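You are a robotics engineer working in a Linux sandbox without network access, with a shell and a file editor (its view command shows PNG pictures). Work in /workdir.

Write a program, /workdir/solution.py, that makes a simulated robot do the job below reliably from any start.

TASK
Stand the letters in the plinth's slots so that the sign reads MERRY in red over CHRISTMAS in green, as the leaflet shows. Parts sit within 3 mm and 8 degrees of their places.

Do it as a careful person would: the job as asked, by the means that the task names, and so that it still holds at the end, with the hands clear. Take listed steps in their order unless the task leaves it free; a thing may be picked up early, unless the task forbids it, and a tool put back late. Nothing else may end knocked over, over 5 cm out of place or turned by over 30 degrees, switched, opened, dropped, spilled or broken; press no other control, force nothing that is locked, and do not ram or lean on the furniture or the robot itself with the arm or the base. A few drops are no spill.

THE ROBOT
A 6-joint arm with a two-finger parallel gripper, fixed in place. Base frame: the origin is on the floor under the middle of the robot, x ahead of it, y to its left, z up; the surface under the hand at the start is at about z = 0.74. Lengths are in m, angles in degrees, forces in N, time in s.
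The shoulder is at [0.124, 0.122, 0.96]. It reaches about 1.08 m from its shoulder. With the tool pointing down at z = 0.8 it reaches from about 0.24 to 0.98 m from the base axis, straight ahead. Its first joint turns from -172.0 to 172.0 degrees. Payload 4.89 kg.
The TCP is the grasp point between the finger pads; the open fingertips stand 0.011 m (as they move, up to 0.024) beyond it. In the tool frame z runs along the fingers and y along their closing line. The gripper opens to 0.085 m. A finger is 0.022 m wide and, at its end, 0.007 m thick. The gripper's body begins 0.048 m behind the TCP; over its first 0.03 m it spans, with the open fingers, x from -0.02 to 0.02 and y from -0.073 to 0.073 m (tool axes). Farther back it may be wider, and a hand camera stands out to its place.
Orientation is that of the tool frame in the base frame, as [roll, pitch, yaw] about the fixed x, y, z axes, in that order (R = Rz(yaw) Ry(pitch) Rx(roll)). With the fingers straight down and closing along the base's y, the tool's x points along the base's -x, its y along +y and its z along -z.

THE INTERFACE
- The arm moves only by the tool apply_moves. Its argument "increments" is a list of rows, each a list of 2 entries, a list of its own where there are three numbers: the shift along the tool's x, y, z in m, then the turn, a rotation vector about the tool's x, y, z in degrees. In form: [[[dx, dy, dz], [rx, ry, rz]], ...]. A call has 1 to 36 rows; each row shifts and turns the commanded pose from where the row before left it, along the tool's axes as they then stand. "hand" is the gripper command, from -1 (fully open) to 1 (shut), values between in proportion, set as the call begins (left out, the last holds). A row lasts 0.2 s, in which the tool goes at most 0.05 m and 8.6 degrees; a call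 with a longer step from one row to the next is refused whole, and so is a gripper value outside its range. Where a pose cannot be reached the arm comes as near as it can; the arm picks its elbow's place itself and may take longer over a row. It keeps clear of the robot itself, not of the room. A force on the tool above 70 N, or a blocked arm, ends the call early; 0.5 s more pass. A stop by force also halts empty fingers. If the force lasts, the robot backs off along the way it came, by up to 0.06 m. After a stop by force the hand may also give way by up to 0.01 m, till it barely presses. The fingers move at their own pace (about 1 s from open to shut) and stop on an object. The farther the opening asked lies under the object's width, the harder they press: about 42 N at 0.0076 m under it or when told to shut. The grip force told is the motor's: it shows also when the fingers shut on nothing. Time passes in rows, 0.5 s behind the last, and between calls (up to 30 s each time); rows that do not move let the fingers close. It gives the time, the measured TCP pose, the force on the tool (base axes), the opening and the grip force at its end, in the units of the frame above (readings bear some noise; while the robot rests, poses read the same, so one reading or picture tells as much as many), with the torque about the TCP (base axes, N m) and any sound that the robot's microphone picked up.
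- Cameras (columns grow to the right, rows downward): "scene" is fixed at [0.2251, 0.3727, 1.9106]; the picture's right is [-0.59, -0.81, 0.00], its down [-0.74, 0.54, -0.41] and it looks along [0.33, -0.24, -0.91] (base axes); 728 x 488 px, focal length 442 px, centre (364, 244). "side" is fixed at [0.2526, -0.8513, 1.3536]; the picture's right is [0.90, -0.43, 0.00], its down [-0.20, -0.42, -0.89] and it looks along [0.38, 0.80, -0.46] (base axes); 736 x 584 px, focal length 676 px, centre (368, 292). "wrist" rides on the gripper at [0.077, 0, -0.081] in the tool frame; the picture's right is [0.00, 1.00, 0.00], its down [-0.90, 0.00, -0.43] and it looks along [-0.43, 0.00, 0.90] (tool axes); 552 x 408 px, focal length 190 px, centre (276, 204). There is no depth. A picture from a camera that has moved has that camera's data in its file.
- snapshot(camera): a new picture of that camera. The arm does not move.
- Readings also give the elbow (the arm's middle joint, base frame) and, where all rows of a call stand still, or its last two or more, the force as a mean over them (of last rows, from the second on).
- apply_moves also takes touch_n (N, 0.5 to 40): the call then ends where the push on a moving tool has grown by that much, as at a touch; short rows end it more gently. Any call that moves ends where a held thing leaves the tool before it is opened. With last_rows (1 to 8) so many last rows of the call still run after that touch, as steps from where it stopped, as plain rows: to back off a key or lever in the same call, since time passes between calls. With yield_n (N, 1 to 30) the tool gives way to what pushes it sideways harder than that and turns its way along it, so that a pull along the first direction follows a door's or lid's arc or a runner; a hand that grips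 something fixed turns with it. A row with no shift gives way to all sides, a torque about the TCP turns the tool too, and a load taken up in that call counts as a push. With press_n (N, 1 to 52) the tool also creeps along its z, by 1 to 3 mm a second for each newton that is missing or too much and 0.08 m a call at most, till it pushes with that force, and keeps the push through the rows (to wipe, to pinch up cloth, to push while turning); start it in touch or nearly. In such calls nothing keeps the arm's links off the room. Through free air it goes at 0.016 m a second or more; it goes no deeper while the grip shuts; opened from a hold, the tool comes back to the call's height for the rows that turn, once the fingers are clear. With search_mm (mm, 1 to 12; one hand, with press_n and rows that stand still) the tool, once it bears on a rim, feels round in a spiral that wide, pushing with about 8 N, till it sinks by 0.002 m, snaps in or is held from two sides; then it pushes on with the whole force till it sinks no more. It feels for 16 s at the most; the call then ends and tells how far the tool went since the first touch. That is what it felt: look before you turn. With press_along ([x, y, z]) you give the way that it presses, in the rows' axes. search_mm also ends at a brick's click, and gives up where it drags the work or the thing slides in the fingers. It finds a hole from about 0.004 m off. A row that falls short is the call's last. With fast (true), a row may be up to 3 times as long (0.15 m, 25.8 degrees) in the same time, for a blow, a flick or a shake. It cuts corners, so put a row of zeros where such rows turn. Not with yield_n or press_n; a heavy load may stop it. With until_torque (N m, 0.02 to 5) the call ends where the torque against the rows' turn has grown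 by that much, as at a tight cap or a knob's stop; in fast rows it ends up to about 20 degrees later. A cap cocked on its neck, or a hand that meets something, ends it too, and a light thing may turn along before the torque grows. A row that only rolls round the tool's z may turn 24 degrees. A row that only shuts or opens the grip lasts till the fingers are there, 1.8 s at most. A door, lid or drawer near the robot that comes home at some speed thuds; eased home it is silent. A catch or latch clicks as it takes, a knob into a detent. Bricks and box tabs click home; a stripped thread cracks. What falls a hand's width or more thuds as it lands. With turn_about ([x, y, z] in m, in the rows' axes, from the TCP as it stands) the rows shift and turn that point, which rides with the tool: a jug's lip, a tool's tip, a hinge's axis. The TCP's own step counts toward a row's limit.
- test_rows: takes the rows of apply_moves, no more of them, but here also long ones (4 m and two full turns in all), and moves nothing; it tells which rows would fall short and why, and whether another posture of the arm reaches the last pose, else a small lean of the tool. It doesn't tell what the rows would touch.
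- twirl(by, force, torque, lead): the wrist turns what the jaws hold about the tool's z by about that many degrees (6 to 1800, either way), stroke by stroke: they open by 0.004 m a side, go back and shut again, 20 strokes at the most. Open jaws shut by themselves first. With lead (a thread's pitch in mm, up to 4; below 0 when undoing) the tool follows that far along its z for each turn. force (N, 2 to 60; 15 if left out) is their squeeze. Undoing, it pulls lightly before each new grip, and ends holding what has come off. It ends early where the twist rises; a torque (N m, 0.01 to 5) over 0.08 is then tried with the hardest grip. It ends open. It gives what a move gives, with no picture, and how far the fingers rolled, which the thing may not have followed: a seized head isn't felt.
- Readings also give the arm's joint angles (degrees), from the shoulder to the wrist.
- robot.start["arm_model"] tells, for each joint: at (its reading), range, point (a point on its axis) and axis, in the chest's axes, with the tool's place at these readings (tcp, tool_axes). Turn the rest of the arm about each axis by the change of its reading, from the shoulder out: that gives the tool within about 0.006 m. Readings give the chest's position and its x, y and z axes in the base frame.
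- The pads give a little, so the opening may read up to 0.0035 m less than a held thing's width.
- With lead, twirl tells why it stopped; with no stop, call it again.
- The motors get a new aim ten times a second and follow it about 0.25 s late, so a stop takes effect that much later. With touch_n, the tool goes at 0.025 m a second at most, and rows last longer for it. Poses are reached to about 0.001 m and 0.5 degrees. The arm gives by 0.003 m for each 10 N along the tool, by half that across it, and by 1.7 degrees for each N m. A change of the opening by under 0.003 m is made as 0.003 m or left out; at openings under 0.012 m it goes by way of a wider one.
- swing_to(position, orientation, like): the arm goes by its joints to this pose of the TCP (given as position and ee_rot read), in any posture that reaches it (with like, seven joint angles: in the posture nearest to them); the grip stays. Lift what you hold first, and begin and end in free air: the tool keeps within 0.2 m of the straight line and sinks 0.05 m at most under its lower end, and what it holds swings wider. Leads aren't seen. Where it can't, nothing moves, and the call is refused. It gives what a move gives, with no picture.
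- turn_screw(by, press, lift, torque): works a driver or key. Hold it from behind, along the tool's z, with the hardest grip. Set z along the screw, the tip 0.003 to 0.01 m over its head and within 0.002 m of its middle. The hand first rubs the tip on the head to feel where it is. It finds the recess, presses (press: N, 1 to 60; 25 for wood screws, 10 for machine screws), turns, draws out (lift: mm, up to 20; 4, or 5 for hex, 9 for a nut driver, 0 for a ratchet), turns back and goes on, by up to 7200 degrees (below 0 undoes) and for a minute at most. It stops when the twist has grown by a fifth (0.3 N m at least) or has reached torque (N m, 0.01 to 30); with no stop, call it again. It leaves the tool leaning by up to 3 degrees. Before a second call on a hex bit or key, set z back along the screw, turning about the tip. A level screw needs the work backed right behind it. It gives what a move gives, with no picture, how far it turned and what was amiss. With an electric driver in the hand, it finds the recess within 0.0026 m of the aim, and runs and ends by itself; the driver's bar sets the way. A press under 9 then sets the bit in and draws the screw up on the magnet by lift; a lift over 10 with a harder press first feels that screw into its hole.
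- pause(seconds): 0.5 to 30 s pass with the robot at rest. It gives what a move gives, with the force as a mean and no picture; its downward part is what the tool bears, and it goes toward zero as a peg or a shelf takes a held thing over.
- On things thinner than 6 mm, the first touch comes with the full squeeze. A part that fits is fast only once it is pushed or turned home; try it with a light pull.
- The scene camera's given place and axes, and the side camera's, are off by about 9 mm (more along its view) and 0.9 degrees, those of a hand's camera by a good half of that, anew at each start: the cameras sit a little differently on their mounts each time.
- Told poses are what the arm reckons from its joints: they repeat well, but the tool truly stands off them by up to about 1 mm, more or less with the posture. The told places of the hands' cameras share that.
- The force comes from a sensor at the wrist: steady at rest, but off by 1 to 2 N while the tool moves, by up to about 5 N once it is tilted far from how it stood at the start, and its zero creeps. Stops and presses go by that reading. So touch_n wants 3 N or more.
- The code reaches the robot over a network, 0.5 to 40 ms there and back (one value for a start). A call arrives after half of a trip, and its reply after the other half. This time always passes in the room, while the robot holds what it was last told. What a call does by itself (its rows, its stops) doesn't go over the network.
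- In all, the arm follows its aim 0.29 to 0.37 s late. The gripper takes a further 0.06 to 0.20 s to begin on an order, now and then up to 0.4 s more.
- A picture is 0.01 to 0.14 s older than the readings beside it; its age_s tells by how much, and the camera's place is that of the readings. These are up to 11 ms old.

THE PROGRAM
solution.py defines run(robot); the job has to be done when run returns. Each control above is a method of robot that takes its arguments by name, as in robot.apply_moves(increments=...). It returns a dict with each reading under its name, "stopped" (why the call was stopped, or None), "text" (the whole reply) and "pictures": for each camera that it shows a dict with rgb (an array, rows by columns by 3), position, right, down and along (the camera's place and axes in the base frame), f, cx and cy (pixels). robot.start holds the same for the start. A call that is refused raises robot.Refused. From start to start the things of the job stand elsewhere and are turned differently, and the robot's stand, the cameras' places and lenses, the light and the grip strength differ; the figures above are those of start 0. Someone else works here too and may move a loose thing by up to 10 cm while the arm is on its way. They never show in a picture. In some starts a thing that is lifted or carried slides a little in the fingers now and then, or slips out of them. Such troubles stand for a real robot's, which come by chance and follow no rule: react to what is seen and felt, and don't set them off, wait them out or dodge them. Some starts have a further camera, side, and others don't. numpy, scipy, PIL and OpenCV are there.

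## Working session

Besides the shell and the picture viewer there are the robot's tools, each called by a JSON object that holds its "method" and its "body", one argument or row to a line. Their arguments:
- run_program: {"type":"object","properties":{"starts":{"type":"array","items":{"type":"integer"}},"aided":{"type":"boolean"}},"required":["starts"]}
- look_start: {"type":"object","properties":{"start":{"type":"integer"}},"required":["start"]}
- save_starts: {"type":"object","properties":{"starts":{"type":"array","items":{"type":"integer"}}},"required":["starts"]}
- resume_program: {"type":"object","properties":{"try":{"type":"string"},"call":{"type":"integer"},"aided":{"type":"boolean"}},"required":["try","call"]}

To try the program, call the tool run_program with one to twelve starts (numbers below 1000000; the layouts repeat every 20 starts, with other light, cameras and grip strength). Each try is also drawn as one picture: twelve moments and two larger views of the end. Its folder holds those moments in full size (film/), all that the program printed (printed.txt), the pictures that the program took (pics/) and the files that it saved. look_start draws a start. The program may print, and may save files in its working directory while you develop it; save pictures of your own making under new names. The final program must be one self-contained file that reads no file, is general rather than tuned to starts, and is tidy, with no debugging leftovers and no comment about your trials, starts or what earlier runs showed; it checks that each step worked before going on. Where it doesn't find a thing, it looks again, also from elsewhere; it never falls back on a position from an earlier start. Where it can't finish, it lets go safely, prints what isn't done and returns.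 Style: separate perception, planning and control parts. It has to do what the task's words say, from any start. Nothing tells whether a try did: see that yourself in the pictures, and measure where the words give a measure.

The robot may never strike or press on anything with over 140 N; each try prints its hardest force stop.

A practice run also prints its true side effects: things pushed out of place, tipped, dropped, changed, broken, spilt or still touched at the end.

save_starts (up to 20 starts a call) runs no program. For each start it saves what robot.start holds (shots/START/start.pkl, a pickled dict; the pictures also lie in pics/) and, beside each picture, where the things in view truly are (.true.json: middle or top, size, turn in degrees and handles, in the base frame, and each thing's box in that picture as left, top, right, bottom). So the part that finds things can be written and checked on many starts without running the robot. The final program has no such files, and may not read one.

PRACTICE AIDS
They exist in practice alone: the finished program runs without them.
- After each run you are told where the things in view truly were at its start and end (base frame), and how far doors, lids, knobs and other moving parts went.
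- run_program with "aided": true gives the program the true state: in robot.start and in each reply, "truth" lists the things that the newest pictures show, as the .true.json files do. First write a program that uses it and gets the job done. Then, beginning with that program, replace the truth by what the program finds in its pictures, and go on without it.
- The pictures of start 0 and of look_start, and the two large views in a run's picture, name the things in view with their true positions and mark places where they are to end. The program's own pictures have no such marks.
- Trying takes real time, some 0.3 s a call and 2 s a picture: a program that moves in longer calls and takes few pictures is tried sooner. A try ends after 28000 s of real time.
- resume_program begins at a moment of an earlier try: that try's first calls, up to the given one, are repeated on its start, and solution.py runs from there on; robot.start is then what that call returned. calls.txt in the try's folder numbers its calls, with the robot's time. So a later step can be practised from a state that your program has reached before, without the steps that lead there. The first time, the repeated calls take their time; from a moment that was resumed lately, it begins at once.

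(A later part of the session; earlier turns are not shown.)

```bash
cd /workdir && ls -la . src dev runs && wc -l src/*.py && cat src/a_head.py src/b_parts.py
```

```text
.:
total 84
drwxr-xr-x  9 agent agent  4096 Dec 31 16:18 .
drwxr-xr-x 22 root  root   4096 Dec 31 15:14 ..
drwxr-xr-x  2 agent agent  4096 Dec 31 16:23 dev
drwxr-xr-x  2 agent agent  4096 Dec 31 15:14 pics
drwxr-xr-x 18 agent agent  4096 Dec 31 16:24 runs
drwxr-xr-x 22 agent agent  4096 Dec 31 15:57 shots
-rw-r--r--  1 agent agent 46373 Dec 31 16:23 solution.py
drwxr-xr-x  2 agent agent  4096 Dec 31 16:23 src
drwxr-xr-x  3 agent agent  4096 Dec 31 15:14 start0
drwxr-xr-x  2 agent agent  4096 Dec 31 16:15 viz

dev:
total 60
drwxr-xr-x 2 agent agent 4096 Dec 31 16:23 .
drwxr-xr-x 9 agent agent 4096 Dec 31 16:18 ..
-rw-r--r-- 1 agent agent  272 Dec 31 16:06 cal0.npy
-rw-r--r-- 1 agent agent 3457 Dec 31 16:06 cal0.py
-rw-r--r-- 1 agent agent  272 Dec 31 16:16 cal14.npy
-rw-r--r-- 1 agent agent 3445 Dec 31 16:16 cal14.py
-rw-r--r-- 1 agent agent  789 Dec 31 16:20 col0.py
-rw-r--r-- 1 agent agent 1263 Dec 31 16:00 common.py
-rw-r--r-- 1 agent agent 1652 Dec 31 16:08 gather.py
-rw-r--r-- 1 agent agent 1323 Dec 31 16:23 gather_main.py
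-rw-r--r-- 1 agent agent  831 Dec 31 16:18 grip0.py
-rw-r--r-- 1 agent agent 1133 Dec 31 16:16 rect.py
-rw-r--r-- 1 agent agent 1624 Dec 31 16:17 rect0.py
-rw-r--r-- 1 agent agent 1726 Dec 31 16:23 t1.py
-rw-r--r-- 1 agent agent  930 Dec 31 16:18 t_kin.py

runs:
total 72
drwxr-xr-x 18 agent agent 4096 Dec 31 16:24 .
drwxr-xr-x  9 agent agent 4096 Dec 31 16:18 ..
drwxr-xr-x  4 agent agent 4096 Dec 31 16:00 002_start0
drwxr-xr-x  4 agent agent 4096 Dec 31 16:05 003_start0
drwxr-xr-x  4 agent agent 4096 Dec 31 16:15 004_start14
drwxr-xr-x  4 agent agent 4096 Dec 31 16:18 005_start2
drwxr-xr-x  4 agent agent 4096 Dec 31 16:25 006_start0
drwxr-xr-x  4 agent agent 4096 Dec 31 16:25 006_start1
drwxr-xr-x  4 agent agent 4096 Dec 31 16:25 006_start11
drwxr-xr-x  4 agent agent 4096 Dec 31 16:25 006_start12
drwxr-xr-x  4 agent agent 4096 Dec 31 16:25 006_start13
drwxr-xr-x  4 agent agent 4096 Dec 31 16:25 006_start16
drwxr-xr-x  4 agent agent 4096 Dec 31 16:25 006_start18
drwxr-xr-x  4 agent agent 4096 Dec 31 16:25 006_start19
drwxr-xr-x  4 agent agent 4096 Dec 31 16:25 006_start3
drwxr-xr-x  4 agent agent 4096 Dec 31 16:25 006_start4
drwxr-xr-x  4 agent agent 4096 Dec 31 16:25 006_start5
drwxr-xr-x  4 agent agent 4096 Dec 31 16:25 006_start6

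src:
total 60
drwxr-xr-x 2 agent agent  4096 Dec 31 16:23 .
drwxr-xr-x 9 agent agent  4096 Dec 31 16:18 ..
-rw-r--r-- 1 agent agent  3768 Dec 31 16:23 a_head.py
-rw-r--r-- 1 agent agent 10674 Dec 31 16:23 b_parts.py
-rw-r--r-- 1 agent agent 13648 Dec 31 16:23 c_view.py
-rw-r--r-- 1 agent agent  2401 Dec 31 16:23 d2_scene.py
-rw-r--r-- 1 agent agent 11545 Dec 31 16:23 e_plan.py
-rw-r--r-- 1 agent agent  3014 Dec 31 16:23 g_arm.py
  119 src/a_head.py
  231 src/b_parts.py
  287 src/c_view.py
   53 src/d2_scene.py
  205 src/e_plan.py
   73 src/g_arm.py
  968 total
"""Stands the letters of a MERRY CHRISTMAS sign in the slots of its plinth.

The hand camera surveys the table and is calibrated on the plinth's slots. Each letter is found by
fitting its shape to the pictures, taken by its faces and pushed home, in the leaflet's order.
A letter that lies down or is awkward to reach is first stood up on a free spot.
"""

import itertools
from dataclasses import dataclass
from functools import cached_property, lru_cache

import cv2
import numpy as np
from scipy import ndimage
from scipy.optimize import least_squares, linear_sum_assignment
from scipy.spatial import ConvexHull
from scipy.spatial.transform import Rotation

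# ======================================================================================
# Geometry
# ======================================================================================

MM = 0.001
UP = np.array([0.0, 0.0, 1.0])
TOOL_DOWN = np.diag([-1.0, 1.0, -1.0])


def dot(a, b):
    return (a * b).sum(-1)


def unit(v):
    return v / np.maximum(np.linalg.norm(v, axis=-1, keepdims=True), 1e-12)


def turn(axis, degrees):
    return Rotation.from_euler(axis, degrees, degrees=True).as_matrix()


def make_pose(position=(0, 0, 0), rotation=np.eye(3)):
    position, rotation = np.asarray(position, float), np.asarray(rotation, float)
    pose = np.zeros(np.broadcast_shapes(position.shape[:-1], rotation.shape[:-2]) + (4, 4))
    pose[..., :3, :3], pose[..., :3, 3], pose[..., 3, 3] = rotation, position, 1.0
    return pose


def twist_pose(twist):
    """The pose given by a shift and a rotation vector in radians."""
    return make_pose(twist[:3], Rotation.from_rotvec(twist[3:]).as_matrix())


def inverse(pose):
    return np.linalg.inv(pose)


def shifted(pose, shift):
    """The pose moved along the base axes."""
    return make_pose(shift) @ pose


def to_world(pose, points):
    return points @ np.swapaxes(pose[..., :3, :3], -1, -2) + (pose[:3, 3] if pose.ndim == 2 else pose[..., None, :3, 3])


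def to_local(pose, points):
    return (points - pose[:3, 3]) @ pose[:3, :3]


def angle_between(a, b):
    """The angle in degrees between the orientations of poses."""
    trace = (a[..., :3, :3] * b[..., :3, :3]).sum((-1, -2))
    return np.degrees(np.arccos(np.clip((trace - 1) / 2, -1, 1)))


def distance_between(a, b):
    return np.linalg.norm(a[..., :3, 3] - b[..., :3, 3], axis=-1)


def heading(pose):
    return np.degrees(np.arctan2(pose[1, 0], pose[0, 0]))


def grid(*axes):
    """All combinations of the values along the axes, one a row."""
    return np.stack(np.meshgrid(*axes, indexing="ij"), -1).reshape(-1, len(axes)).astype(float)


def steps(low, high, step):
    """Evenly spaced values from low to high, at most a step apart."""
    return np.linspace(low, high, int(np.ceil((high - low) / step - 1e-9)) + 1)


@dataclass
class Box:
    pose: np.ndarray
    half: np.ndarray

    @staticmethod
    def between(frame, low, high):
        low, high = np.array(low, float), np.array(high, float)
        return Box(frame @ make_pose((low + high) / 2), (high - low) / 2)

    @property
    def corners(self):
        return to_world(self.pose, grid(*[(-h, h) for h in self.half]))

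    def distance(self, points):
        out = np.abs(to_local(self.pose, points)) - self.half
        return np.linalg.norm(np.maximum(out, 0), axis=-1) + np.minimum(out.max(-1), 0)

    def hides(self, eye, points):
        """Whether the box lies between the eye and each point."""
        origin = to_local(self.pose, eye)
        ray = to_local(self.pose, points) - origin + 1e-12
        a, b = (-self.half - origin) / ray, (self.half - origin) / ray
        near, far = np.minimum(a, b).max(-1), np.maximum(a, b).min(-1)
        return (near < far) & (far > 0) & (near < 1)


# ======================================================================================
# The shapes of the parts and of the hand
# ======================================================================================

# A letter's frame: x along the reading direction, y from its front to its back, z up from the tenon's end.
LETTER_HEIGHT = 73 * MM
THICKNESS = 12 * MM
TENON = 14 * MM
BAR_TOP = 19 * MM
BAR_HALF = 20 * MM
TENON_HALF = 11 * MM
STROKE = 8 * MM
LETTER_MIDDLE = np.array([0.0, 0.0, 40 * MM])

# The sign's rows, each with its place in the plinth's frame: x to the back, z up from the table.
ROWS = (("red", "MERRY", 40 * MM, 82 * MM), ("green", "CHRISTMAS", -36 * MM, 26 * MM))
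SPARES = (("red", "O"), ("green", "N"))
SLOT_PITCH = 46 * MM
SLOT_HALF = np.array([6.3 * MM, 11.2 * MM])
PLINTH_BLOCKS = (((-0.062, -0.215, 0.0), (0.062, 0.215, 0.026)), ((0.018, -0.123, 0.0), (0.062, 0.123, 0.082)))
HOLDER_HEIGHT = 20 * MM

# The leaflet's frame lies in the middle of its lower edge, with x to the back.
LEAFLET_HALF = 0.21
LEAFLET_HEIGHT = 0.265
LEAFLET_RUN = 0.15
LEAFLET_DEPTH = 0.193
TABLE_GUESS = 0.74


@dataclass(frozen=True)
class Slot:
    colour: str
    char: str
    middle: tuple

    def seat(self, plinth):
        """The pose of a letter that is home in this slot."""
        return plinth @ make_pose(np.array(self.middle) - TENON * UP, turn("z", -90))


SLOTS = [Slot(colour, char, (x, (len(word) // 2 - i) * SLOT_PITCH, z))
         for colour, word, x, z in ROWS for i, char in enumerate(word)]


def plinth_boxes(plinth):
    return [Box.between(plinth, low, high) for low, high in PLINTH_BLOCKS]


def leaflet_boxes(leaflet):
    lean = np.degrees(np.arctan2(LEAFLET_RUN, LEAFLET_HEIGHT))
    board = leaflet @ make_pose(rotation=turn("y", lean))
    return [Box.between(board, (0, -LEAFLET_HALF, 0), (0.004, LEAFLET_HALF, np.hypot(LEAFLET_RUN, LEAFLET_HEIGHT))),
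            Box.between(leaflet, (0, -LEAFLET_HALF, 0), (LEAFLET_DEPTH, LEAFLET_HALF, 0.003))]


def arc(x, z, rx, rz, first, last):
    angles = np.radians(np.linspace(first, last, int(abs(last - first) / 10) + 2))
    return list(zip(x + rx * np.cos(angles), z + rz * np.sin(angles)))


# The centre lines of the strokes, in mm.
STROKES = {
    "A": [[(-16.1, 17.4), (0.3, 72.5)], [(16.1, 17.4), (-0.3, 72.5)], [(-10, 35), (10, 35)]],
    "C": [arc(1.3, 46, 14.5, 23, 36, 324)],
    "E": [[(-10.8, 19), (-10.8, 73)], [(-11, 69), (16, 69)], [(-11, 46), (10.5, 46)], [(-11, 23), (16, 23)]],
    "H": [[(-12.3, 19), (-12.3, 73)], [(12.3, 19), (12.3, 73)], [(-12, 46), (12, 46)]],
    "I": [[(0, 19), (0, 73)]],
    "M": [[(-15, 19), (-15, 73)], [(15, 19), (15, 73)], [(-15, 71.5), (2, 31)], [(15, 71.5), (-2, 31)]],
    "N": [[(-12.3, 19), (-12.3, 73)], [(12.3, 19), (12.3, 73)], [(-12, 71), (12, 21)]],
    "O": [arc(0, 46, 14, 23, 0, 370)],
    "R": [[(-11.5, 19), (-11.5, 73)], [(-11.5, 69)] + arc(0, 57, 12, 12, 90, -90) + [(-11.5, 45)],
          [(1.5, 44.5), (13.7, 19)]],
    "S": [arc(0.3, 57.5, 12.2, 11.5, 15, 270) + arc(0, 34.5, 12.2, 11.5, 90, -160)[1:]],
    "T": [[(0, 19), (0, 70)], [(-17.5, 69), (17.5, 69)]],
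    "Y": [[(0, 19), (0, 46)], [(0, 44.5), (-15.5, 72.5)], [(0, 44.5), (15.5, 72.5)]],
}
MIRROR_SAME = "AHIMOTY"


class Shape:
    """The outline of a letter, as distance fields and as points on its edges."""

    CELL = 0.25 * MM
    ORIGIN = np.array([-32 * MM, -12 * MM])
    SIZE = (388, 257)

    def __init__(self, char):
        self.paint = self._draw(STROKES[char])
        self.wood = np.zeros(self.SIZE, np.uint8)
        for half, low, high in ((TENON_HALF, 0, TENON), (BAR_HALF, TENON, BAR_TOP)):
            (x0, z0), (x1, z1) = np.round(self._cells(np.array([[-half, low], [half, high]]))).astype(int)
            self.wood[z0:z1 + 1, x0:x1 + 1] = 1
        self.paint_field = self._field(self.paint)
        self.solid_field = self._field(self.paint | self.wood)
        found, _ = cv2.findContours(self.paint, cv2.RETR_LIST, cv2.CHAIN_APPROX_NONE)
        self.outlines = [cv2.approxPolyDP(c, 0.9, True)[:, 0] * self.CELL + self.ORIGIN for c in found if len(c) > 40]

    def _cells(self, points):
        return (points - self.ORIGIN) / self.CELL

    def _draw(self, strokes):
        mask = np.zeros(self.SIZE, np.uint8)
        for stroke in strokes:
            line = np.array(stroke, float) * MM
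            side = unit(np.gradient(line, axis=0) if len(line) == 2 else self._tangents(line))[:, ::-1] * [1, -1]
            left, right = line + side * (STROKE - self.CELL) / 2, line - side * (STROKE - self.CELL) / 2
            for i in range(len(line) - 1):
                quad = self._cells(np.array([left[i], left[i + 1], right[i + 1], right[i]]))
                cv2.fillPoly(mask, [np.round(quad * 16).astype(np.int32)], 1, shift=4)
        height = np.arange(self.SIZE[0]) * self.CELL + self.ORIGIN[1]
        mask[(height < BAR_TOP - 1e-6) | (height > LETTER_HEIGHT + 1e-6)] = 0
        return mask

    @staticmethod
    def _tangents(line):
        along = unit(np.diff(line, axis=0))
        return np.vstack([along[:1], along]) + np.vstack([along, along[-1:]])

    def _field(self, mask):
        return ((ndimage.distance_transform_edt(mask == 0) - ndimage.distance_transform_edt(mask)) * self.CELL)

    def flat_distance(self, points, field):
        """The distance of points (x, z) in the letter's plane from the outline; below zero inside."""
        cells = self._cells(points)
        inside = np.clip(np.round(cells), 0, [self.SIZE[1] - 1, self.SIZE[0] - 1]).astype(int)
        return field[inside[..., 1], inside[..., 0]] + np.abs(cells - inside).max(-1) * self.CELL

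    def distance(self, points):
        flat = self.flat_distance(points[..., ::2], self.solid_field)
        off = np.abs(points[..., 1]) - THICKNESS / 2
        return np.hypot(np.maximum(flat, 0), np.maximum(off, 0)) + np.minimum(np.maximum(flat, off), 0)

    def points(self, field, step, depth, layers=(0.0,)):
        """Points on a grid that lie at least that deep inside the outline."""
        flat = grid(steps(-20 * MM, 20 * MM, step), steps(0, LETTER_HEIGHT, step))
        flat = flat[self.flat_distance(flat, field) <= -depth]
        return np.vstack([np.insert(flat, 1, y, axis=1) for y in layers])

    @cached_property
    def skin(self):
        """Points that cover the whole letter, for tests of contact."""
        base = [(s * x, z) for s in (-1, 1) for x, z in
                ((TENON_HALF, 0), (4 * MM, 0), (TENON_HALF, 7 * MM), (BAR_HALF, TENON), (BAR_HALF, BAR_TOP))]
        flat = np.vstack([self.border(7 * MM)[0], *self.outlines, base])
        flat = flat[np.unique(np.round(flat / (4 * MM)), axis=0, return_index=True)[1]]
        flat = np.vstack([flat, base])
        return np.vstack([np.insert(flat, 1, y, axis=1) for y in (-THICKNESS / 2, THICKNESS / 2)])

    def border(self, step):
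        """Points (x, z) along the painted outline, with the outline's direction at each."""
        points, along = [], []
        for outline in self.outlines:
            closed = np.vstack([outline, outline[:1]])
            run = np.r_[0, np.cumsum(np.linalg.norm(np.diff(closed, axis=0), axis=1))]
            at = np.arange(step / 2, run[-1], step)
            points.append(np.stack([np.interp(at, run, closed[:, k]) for k in (0, 1)], 1))
            along.append(unit(np.diff(closed, axis=0))[np.searchsorted(run, at) - 1])
        return np.vstack(points), np.vstack(along)

    @cached_property
    def edges(self):
        """Points and directions along every edge of the painted part that can show as its contour."""
        flat, along = self.border(2.5 * MM)
        points = [np.insert(flat, 1, y, axis=1) for y in (-THICKNESS / 2, THICKNESS / 2)]
        directions = [np.insert(along, 1, 0.0, axis=1)] * 2
        corners = np.vstack(self.outlines)
        for y in (-3.5 * MM, 0.0, 3.5 * MM):
            points.append(np.insert(corners, 1, y, axis=1))
            directions.append(np.tile([0.0, 1.0, 0.0], (len(corners), 1)))
        return np.vstack(points), np.vstack(directions)

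    @cached_property
    def side_rests(self):
        """The poses, as turns in the letter's plane, in which it can lie on its edge."""
        flat = self.skin[:, ::2]
        hull = ConvexHull(flat)
        return [np.degrees(np.arctan2(normal[0], -normal[1])) for normal, (a, b) in zip(hull.equations, hull.simplices)
                if np.linalg.norm(flat[a] - flat[b]) > 24 * MM]


@lru_cache(None)
def shape_of(char):
    return Shape(char)


class Hand:
    """The gripper at one opening, as balls in the tool frame."""

    PAD_HALF = 11 * MM
    PAD_LENGTH = 37.5 * MM
    MAX_OPENING = 85 * MM

    def __init__(self, opening):
        h = opening / MM / 2
        swing = np.arcsin((h - 5.6) / 57.5)
        knuckle = -78.1 + 57.5 * np.cos(swing)
        tip = knuckle + 44.9
        crank = np.radians(33.5) - swing
        crank = (30.6 + 31.7 * np.cos(crank), -84 + 31.7 * np.sin(crank))
        outer = (h + 25, tip - 48.4)
        # Bars from one point (y, z) to another, with their radius and half their extent along x, in mm.
        bars = [((h + 3.5, tip - 3.5), (h + 3.5, tip - 35), 3.5, 11), ((h + 1, tip - 1), (h + 6, tip - 1), 1, 11),
                ((h + 10, tip - 9.5), (h + 10, tip - 38), 3.5, 8), ((h + 7.6, knuckle), outer, 6.5, 14),
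                ((13.2, -78), (h + 7.6, knuckle), 6.5, 19.5), (outer, crank, 6.5, 16.5), ((30.6, -84), crank, 8, 8),
                ((0, -62), (27, -80), 14, 15)]
        balls = [(0, 0, z, 40) for z in (-125, -160, -200)] + [(81, 0, -98, 22), (55, 0, -115, 14), (-41, 0, -100, 25)]
        self.prisms = []
        for (a, b, radius, half), side in itertools.product(bars, (-1, 1)):
            pitch = max(1.7 * radius, 5.0)
            line = np.linspace(a, b, int(np.ceil(np.linalg.norm(np.subtract(a, b)) / pitch)) + 1)
            across = steps(radius - half, half - radius, pitch if radius > 1 else 2 * half)
            balls += [(x, side * y, z, radius) for y, z in line for x in across]
            ring = radius * np.exp(2j * np.pi * np.arange(8) / 8) * 1.2
            self.prisms.append(np.array([(x, side * (y + r.real), z + r.imag)
                                         for y, z in (a, b) for r in ring for x in (-half, half)]) * MM)
        self.prisms.append(grid((-20, 20), (-25, 25), (-48, -85)) * MM)
        balls = np.array(balls, float) * MM
        self.centres, self.radii = balls[:, :3], balls[:, 3]
        self.tip = tip * MM


@lru_cache(None)
def _hand_at(millimetres):
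    return Hand(millimetres * MM)


def hand_at(opening):
    return _hand_at(int(round(np.clip(opening, 0, Hand.MAX_OPENING) / MM)))
```

```bash
cd /workdir && cat src/c_view.py src/d2_scene.py
```

```text
# ======================================================================================
# Perception: pictures, the camera's calibration, the plinth and the leaflet
# ======================================================================================


def sample(image, pixels, outside=0.0):
    """The image's values at subpixel places of any shape (..., 2)."""
    flat = pixels.reshape(-1, 2).astype(np.float32)
    padded = np.zeros((len(flat) // 1024 + 1, 1024, 2), np.float32)
    padded.reshape(-1, 2)[:len(flat)] = flat
    values = cv2.remap(image, padded, None, cv2.INTER_LINEAR, borderMode=cv2.BORDER_CONSTANT, borderValue=outside)
    return values.reshape((-1,) + image.shape[2:])[:len(flat)].reshape(pixels.shape[:-1] + image.shape[2:])


def ramp(values, low, high):
    return np.clip((values - low) / (high - low), 0, 1)


def told_pose(picture):
    axes = np.stack([picture["right"], picture["down"], picture["along"]], 1)
    return make_pose(picture["position"], Rotation.from_matrix(axes).as_matrix())


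class Lens:
    """What all pictures of the hand camera share: its optics, its mount and its colour cast."""

    def __init__(self, picture, tool):
        self.f = picture["f"]
        self.centre = np.array([picture["cx"], picture["cy"]]) - 0.5
        self.size = picture["rgb"].shape[:2]
        self.told_mount = inverse(tool) @ told_pose(picture)
        self.error = np.zeros(6)
        self.calibrated = False
        self.table_tint = self._common_tint([picture["rgb"]])
        self._masks = {}

    @staticmethod
    def _common_tint(pictures):
        """The most common greyish tint in the upper half of the pictures, which is the table's."""
        rgb = np.vstack([cv2.blur(p[:len(p) // 2], (5, 5))[::4, ::4].reshape(-1, 3) for p in pictures]).astype(float)
        rgb = rgb[(rgb.min(1) > 50) & (rgb.max(1) < 235)]
        tint = np.log(rgb[:, ::2] / rgb[:, 1:2])
        counts, red, blue = np.histogram2d(*tint.T, bins=100, range=[(-0.35, 0.35)] * 2)
        i, j = np.unravel_index(ndimage.gaussian_filter(counts, 1.5).argmax(), counts.shape)
        near = np.abs(tint - [red[i], blue[j]]).max(1) < 0.03
        return np.insert(np.exp(np.median(tint[near], axis=0)), 1, 1.0).astype(np.float32)

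    def adopt(self, error, views):
        self.error, self.calibrated, self._masks = error, True, {}
        self.table_tint = self._common_tint([view.rgb for view in views])
        for view in views:
            view.forget()

    @property
    def mount(self):
        return self.told_mount @ twist_pose(self.error)

    def pixels(self, points):
        """Where points given in the camera's frame show."""
        return points[..., :2] * (self.f / np.maximum(points[..., 2:], 1e-3)) + self.centre

    def past_hand(self, opening):
        """1 where the picture shows something other than the gripper, else 0."""
        hand = hand_at(opening)
        if hand not in self._masks:
            mask = np.ones(self.size, np.uint8)
            for prism in hand.prisms:
                outline = cv2.convexHull(np.round(self.pixels(to_local(self.mount, prism))).astype(np.int32))
                cv2.fillConvexPoly(mask, outline, 0)
            self._masks[hand] = cv2.erode(mask, np.ones((3, 3), np.uint8), iterations=1 if self.calibrated else 16)
        return self._masks[hand]


class View:
    """One picture of the hand camera."""

    def __init__(self, lens, picture, opening):
        self.lens, self.rgb, self.opening = lens, picture["rgb"], opening
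        self.told = told_pose(picture)
        self.tool = self.told @ inverse(lens.told_mount)

    def forget(self):
        for name in ("pose", "clear", "exposure", "paint", "wood"):
            self.__dict__.pop(name, None)

    @cached_property
    def pose(self):
        return self.told @ twist_pose(self.lens.error)

    @property
    def eye(self):
        return self.pose[:3, 3]

    def project(self, points):
        return self.lens.pixels(to_local(self.pose, points))

    @cached_property
    def clear(self):
        return self.lens.past_hand(self.opening)

    def shows(self, points, blockers=()):
        seen = sample(self.clear, self.project(points)) > 0
        for box in blockers:
            seen &= ~box.hides(self.eye, points)
        return seen

    def _balanced(self):
        return self.rgb.astype(np.float32) / self.lens.table_tint

    @cached_property
    def exposure(self):
        """The grey level of the table."""
        rgb = self._balanced()[::3, ::3][self.clear[::3, ::3] > 0]
        grey = np.ptp(rgb, axis=1) < 0.07 * rgb[:, 1]
        return float(np.median(rgb[grey, 1] if grey.sum() > 200 else rgb[:, 1])) + 1.0

    @property
    def brightness(self):
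        return self._balanced().mean(-1) / np.float32(self.exposure)

    @cached_property
    def wood(self):
        """How far each pixel has the warm tint of wood, from 0 to 255."""
        r, g, b = cv2.split(self._balanced())
        warm = (r - b) / (r + 15)
        return (255 * ramp(warm, 0.07, 0.2) * ramp((g - b) / (np.abs(r - b) + 2), 0.12, 0.28)).astype(np.uint8)

    @cached_property
    def paint(self):
        """For each colour of paint, how far each pixel has it, from 0 to 255."""
        r, g, b = cv2.split(self._balanced())
        red = ramp((r - g - 1.5 * np.maximum(g - b, 0)) / (r + 12), 0.14, 0.42)
        green = ramp((g - np.maximum(r, b)) / (g + 12), 0.04, 0.24)
        return {"red": (255 * red).astype(np.uint8), "green": (255 * green).astype(np.uint8)}


def search_on_table(views, images, points, weights, low, high, headings, table):
    """The pose on the table at which a pattern of weighted points gathers most from the images."""
    cell = 3 * MM
    rim = int(np.hypot(points[:, 0], points[:, 1]).max() / cell) + 2
    nx, ny = ((np.array(high) - low) / cell).astype(int)
    xs, ys = low[0] + np.arange(-rim, nx + rim) * cell, low[1] + np.arange(-rim, ny + rim) * cell
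    layers = {}
    for height in np.unique(points[:, 2]):
        plane = grid(xs, ys, [table + height])
        total, count = 0.0, 0.3
        for view, image in zip(views, images):
            seen = view.shows(plane)
            total, count = total + seen * sample(image, view.project(plane)), count + seen
        layers[height] = (total / count).reshape(len(xs), len(ys)).astype(np.float32)
    best = (-np.inf, None)
    for yaw in headings:
        score = np.zeros((nx, ny), np.float32)
        offsets = np.round(points @ turn("z", yaw).T / cell).astype(int) + rim
        for (i, j, _), height, weight in zip(offsets, points[:, 2], weights):
            score += np.float32(weight) * layers[height][i:i + nx, j:j + ny]
        i, j = np.unravel_index(score.argmax(), score.shape)
        if score[i, j] > best[0]:
            best = (float(score[i, j]), make_pose((xs[i + rim], ys[j + rim], table), turn("z", yaw)))
    return best


def find_plinth(views, empty, table, low=(0.42, -0.35), high=(0.92, 0.55)):
    """A rough pose of the plinth from its pale outline and its dark empty slots, or None."""
    pattern = []
    for slot in empty:
        x, y, z = slot.middle
        share = 1.0 / max(len(empty), 5)
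        pattern += [(x, y + d, z, -share / 2) for d in (-0.004, 0.004)]
        pattern += [(x + dx, y + dy, z, share / 4) for dx, dy in ((0.015, 0), (-0.015, 0), (0, 0.023), (0, -0.023))]
    (x0, y0, _), (x1, y1, top) = PLINTH_BLOCKS[0]
    rim = [(x0, y, 1, 0) for y in steps(y0 + 0.02, y1 - 0.02, 0.04)]
    rim += [(x, y, 0, -np.sign(y)) for x in steps(x0 + 0.01, x1 - 0.01, 0.02) for y in (y0, y1)]
    pattern += [(x + s * dx * 0.007, y + s * dy * 0.007, top, s / len(rim)) for x, y, dx, dy in rim for s in (-1, 1)]
    pattern = np.array(pattern)
    images = [np.clip(view.brightness - 1, -0.5, 0.5) + view.wood * np.float32(0.3 / 255) for view in views]
    score, pose = search_on_table(views, images, pattern[:, :3], pattern[:, 3], low, high, steps(-40, 40, 1.5), table)
    return pose if score > 0.25 else None


def find_leaflet(views, plinth):
    """The pose of the leaflet from the edges of its white board, or None."""
    pattern = []
    for y in steps(-0.19, 0.19, 0.025):
        pattern += [(0.006, y, 0.006, 1.0), (-0.008, y, 0.0, -1.0)]
    for z, side in itertools.product(steps(0.02, 0.14, 0.02), (-1, 1)):
        x = z * LEAFLET_RUN / LEAFLET_HEIGHT
        pattern += [(x, side * (LEAFLET_HALF - 0.006), z, 1.0), (x, side * (LEAFLET_HALF + 0.008), z, -1.0)]
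    pattern = np.array(pattern)
    images = [np.clip(view.brightness, 0.8, 1.4) - view.wood * np.float32(0.3 / 255) for view in views]
    x, y, table = plinth[:3, 3]
    score, pose = search_on_table(views, images, pattern[:, :3], pattern[:, 3] * 2 / len(pattern),
                                  (x + 0.075, y - 0.2), (x + 0.3, y + 0.2), steps(-24, 24, 2), table)
    return pose if score > 0.08 else None


def slot_marks(view):
    """The middles of dark, slot-sized patches on bright wood."""
    red = view.rgb[..., 0].astype(np.float32)
    around = cv2.morphologyEx(red, cv2.MORPH_CLOSE, np.ones((23, 23)))
    dark = (red < 0.68 * around) & (around > 0.9 * view.exposure) & (view.clear > 0)
    _, _, stats, middles = cv2.connectedComponentsWithStats(dark.astype(np.uint8))
    area = stats[:, 4]
    return middles[(area > 15) & (area < 900) & (area > 0.4 * stats[:, 2] * stats[:, 3])]


def plinth_edges(slots, outline):
    """Points on the rims of slots and on the plinth's upper edges, each with the way into the wood."""
    edges = []
    for slot, side in itertools.product(slots, (-1, 1)):
        x, y, z = slot.middle
        edges += [(x + side * SLOT_HALF[0], y + t * SLOT_HALF[1], z, side, 0, 0) for t in (-0.6, -0.2, 0.2, 0.6)]
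        edges += [(x + t * SLOT_HALF[0], y + side * SLOT_HALF[1], z, 0, side, 0) for t in (-0.4, 0, 0.4)]
    if outline:
        (x0, y0, _), (x1, y1, z) = PLINTH_BLOCKS[0]
        edges += [(x0, y, z, 1, 0, 0) for y in steps(y0 + 0.01, y1 - 0.01, 0.01)]
        edges += [(x, y, z, 0, -np.sign(y), 0) for x in steps(x0 + 0.005, x1 - 0.005, 0.01) for y in (y0, y1)]
    edges = np.array(edges)
    return edges[:, :3], edges[:, 3:]


def measure_edges(view, points, inward, reach, blockers):
    """Finds, near where the points show, the step up to bright wood: which are found, where, and the normals."""
    at = view.project(points)
    along = unit(view.project(points + np.cross(UP, inward) * MM) - at)
    normal = along[:, ::-1] * [1, -1]
    normal *= np.sign(dot(view.project(points + inward * MM) - at, normal))[:, None]
    offsets = np.arange(-reach - 2, reach + 2.01, 0.25)
    lines = at[:, None] + offsets[:, None] * normal[:, None]
    profile = sample(view.rgb[..., 0].astype(np.float32), lines)
    rise = np.maximum(profile[:, 4:] - profile[:, :-4], 0)
    peak = (rise * np.exp(-(offsets[2:-2] / (2 * reach)) ** 2))[:, 6:-6].argmax(1) + 6
    window = np.take_along_axis(rise, peak[:, None] + np.arange(-5, 6), 1)
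    place = offsets[2:-2][peak] + (window ** 2 @ np.arange(-5, 6)) / ((window ** 2).sum(1) + 1e-6) * 0.25
    found = (window.max(1) > 0.1 * view.exposure) & (np.abs(place) < reach - 0.2)
    found &= view.shows(points + 2 * MM * UP, blockers) & (sample(view.clear, lines[:, [0, -1]]).min(1) > 0)
    for paint in view.paint.values():
        found &= sample(paint, lines[:, ::2]).max(1) < 128
    return found, at + place[:, None] * normal, normal


def moved_on_table(pose, change):
    """The pose after a shift along its axes and, last in the list, a turn about its z in radians."""
    shift = np.zeros(3)
    shift[:len(change) - 1] = change[:-1]
    return pose @ make_pose(shift, turn("z", np.degrees(change[-1])))


def calibrate(lens, views, plinth):
    """Fits the camera's mount and the plinth's pose to the slots in all views; the pose, or None."""
    middles = np.array([slot.middle for slot in SLOTS])
    marks = [slot_marks(view) for view in views]

    def shown(view, state, points):
        world = to_world(moved_on_table(plinth, state[6:]), points)
        return lens.pixels(to_local(view.told @ twist_pose(state[:6]), world))

    def solve(misfit, state, scale):
        prior = np.r_[[1 / 0.01] * 3, [1 / 0.02] * 3, 0, 0, 1 / 0.01, 0] * 0.2
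        return least_squares(lambda s: np.r_[misfit(s), s * prior], state, loss="cauchy", f_scale=scale, x_scale=0.01)

    state = np.r_[lens.error, np.zeros(4)]
    for radius in (16, 8, 3):
        pairs = []
        for view, found in zip(views, marks):
            if len(found):
                apart = np.linalg.norm(shown(view, state, middles)[:, None] - found, axis=2)
                near = (apart.min(1) < radius) & (apart.argmin(0)[apart.argmin(1)] == np.arange(len(middles)))
                if near.sum() >= 3:
                    pairs.append((view, middles[near], found[apart.argmin(1)[near]]))
        if len(pairs) < 5:
            return None
        state = solve(lambda s: np.concatenate([(shown(v, s, p) - q).ravel() for v, p, q in pairs]), state, radius / 6).x

    points, inward = plinth_edges(SLOTS, outline=False)
    for _ in range(2):
        lens.adopt(state[:6], views)
        pose = moved_on_table(plinth, state[6:])
        seen = [(view, *measure_edges(view, to_world(pose, points), inward @ pose[:3, :3].T, 2.0, plinth_boxes(pose)))
                for view, _, _ in pairs]
        fit = solve(lambda s: np.concatenate([dot(shown(v, s, points[ok]) - at[ok], n[ok]) for v, ok, at, n in seen]),
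                    state, 0.4)
        state = fit.x
    lens.adopt(state[:6], views)
    return moved_on_table(plinth, state[6:]) if len(fit.fun) > 300 and np.median(np.abs(fit.fun)) < 0.5 else None


class Scene:
    """What is known of the table and of the things on it."""

    def __init__(self):
        self.table = TABLE_GUESS
        self.plinth = None
        self.leaflet = None
        self.letters = []
        self.clutter = None

    @property
    def front_lane(self):
        """An x at which the hand can cross the table well in front of the leaflet."""
        return 0.55 if self.plinth is None else self.plinth[0, 3] - 0.1

    @property
    def blockers(self):
        """The boxes of the plinth and the leaflet."""
        boxes = [] if self.plinth is None else plinth_boxes(self.plinth)
        return boxes + ([] if self.leaflet is None else leaflet_boxes(self.leaflet))

    @cached_property
    def wall(self):
        """The x of the wall, which begins right behind the leaflet's foot."""
        return leaflet_boxes(self.leaflet)[1].corners[:, 0].max() + 0.01

    @property
    def fixtures(self):
        """The wall, the mantel shelf on it and the stand behind the leaflet's board."""
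        if self.leaflet is None:
            return []
        return [Box.between(np.eye(4), (self.wall, -2, 0), (3, 2, 3)),
                Box.between(np.eye(4), (self.wall - 0.32, -2, self.table + 0.6), (3, 2, 3)),
                Box.between(self.leaflet, (0.09, -LEAFLET_HALF, 0), (LEAFLET_DEPTH, LEAFLET_HALF, 0.15))]

    def gaps(self, points, radii, skip, table, limit):
        """The gap between each ball and the nearest thing, up to the limit."""
        shape, points, radii = radii.shape, points.reshape(-1, 3), radii.reshape(-1)
        gaps = np.full(len(points), limit)
        if table:
            gaps = np.minimum(gaps, points[:, 2] - radii - self.table)
        reach = radii + limit
        low, high = (points - reach[:, None]).T.copy(), (points + reach[:, None]).T.copy()
        things = self.blockers + self.fixtures + [letter for letter in self.letters if letter not in skip]
        for thing in things + ([] if self.clutter is None else [self.clutter]):
            a, b = thing.corners.min(0), thing.corners.max(0)
            near = np.flatnonzero((low[2] < b[2]) & (high[0] > a[0]) & (low[0] < b[0])
                                  & (high[1] > a[1]) & (low[1] < b[1]) & (high[2] > a[2]))
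            if len(near):
                gaps[near] = np.minimum(gaps[near], thing.distance(points[near]) - radii[near])
        return gaps.reshape(shape)
```

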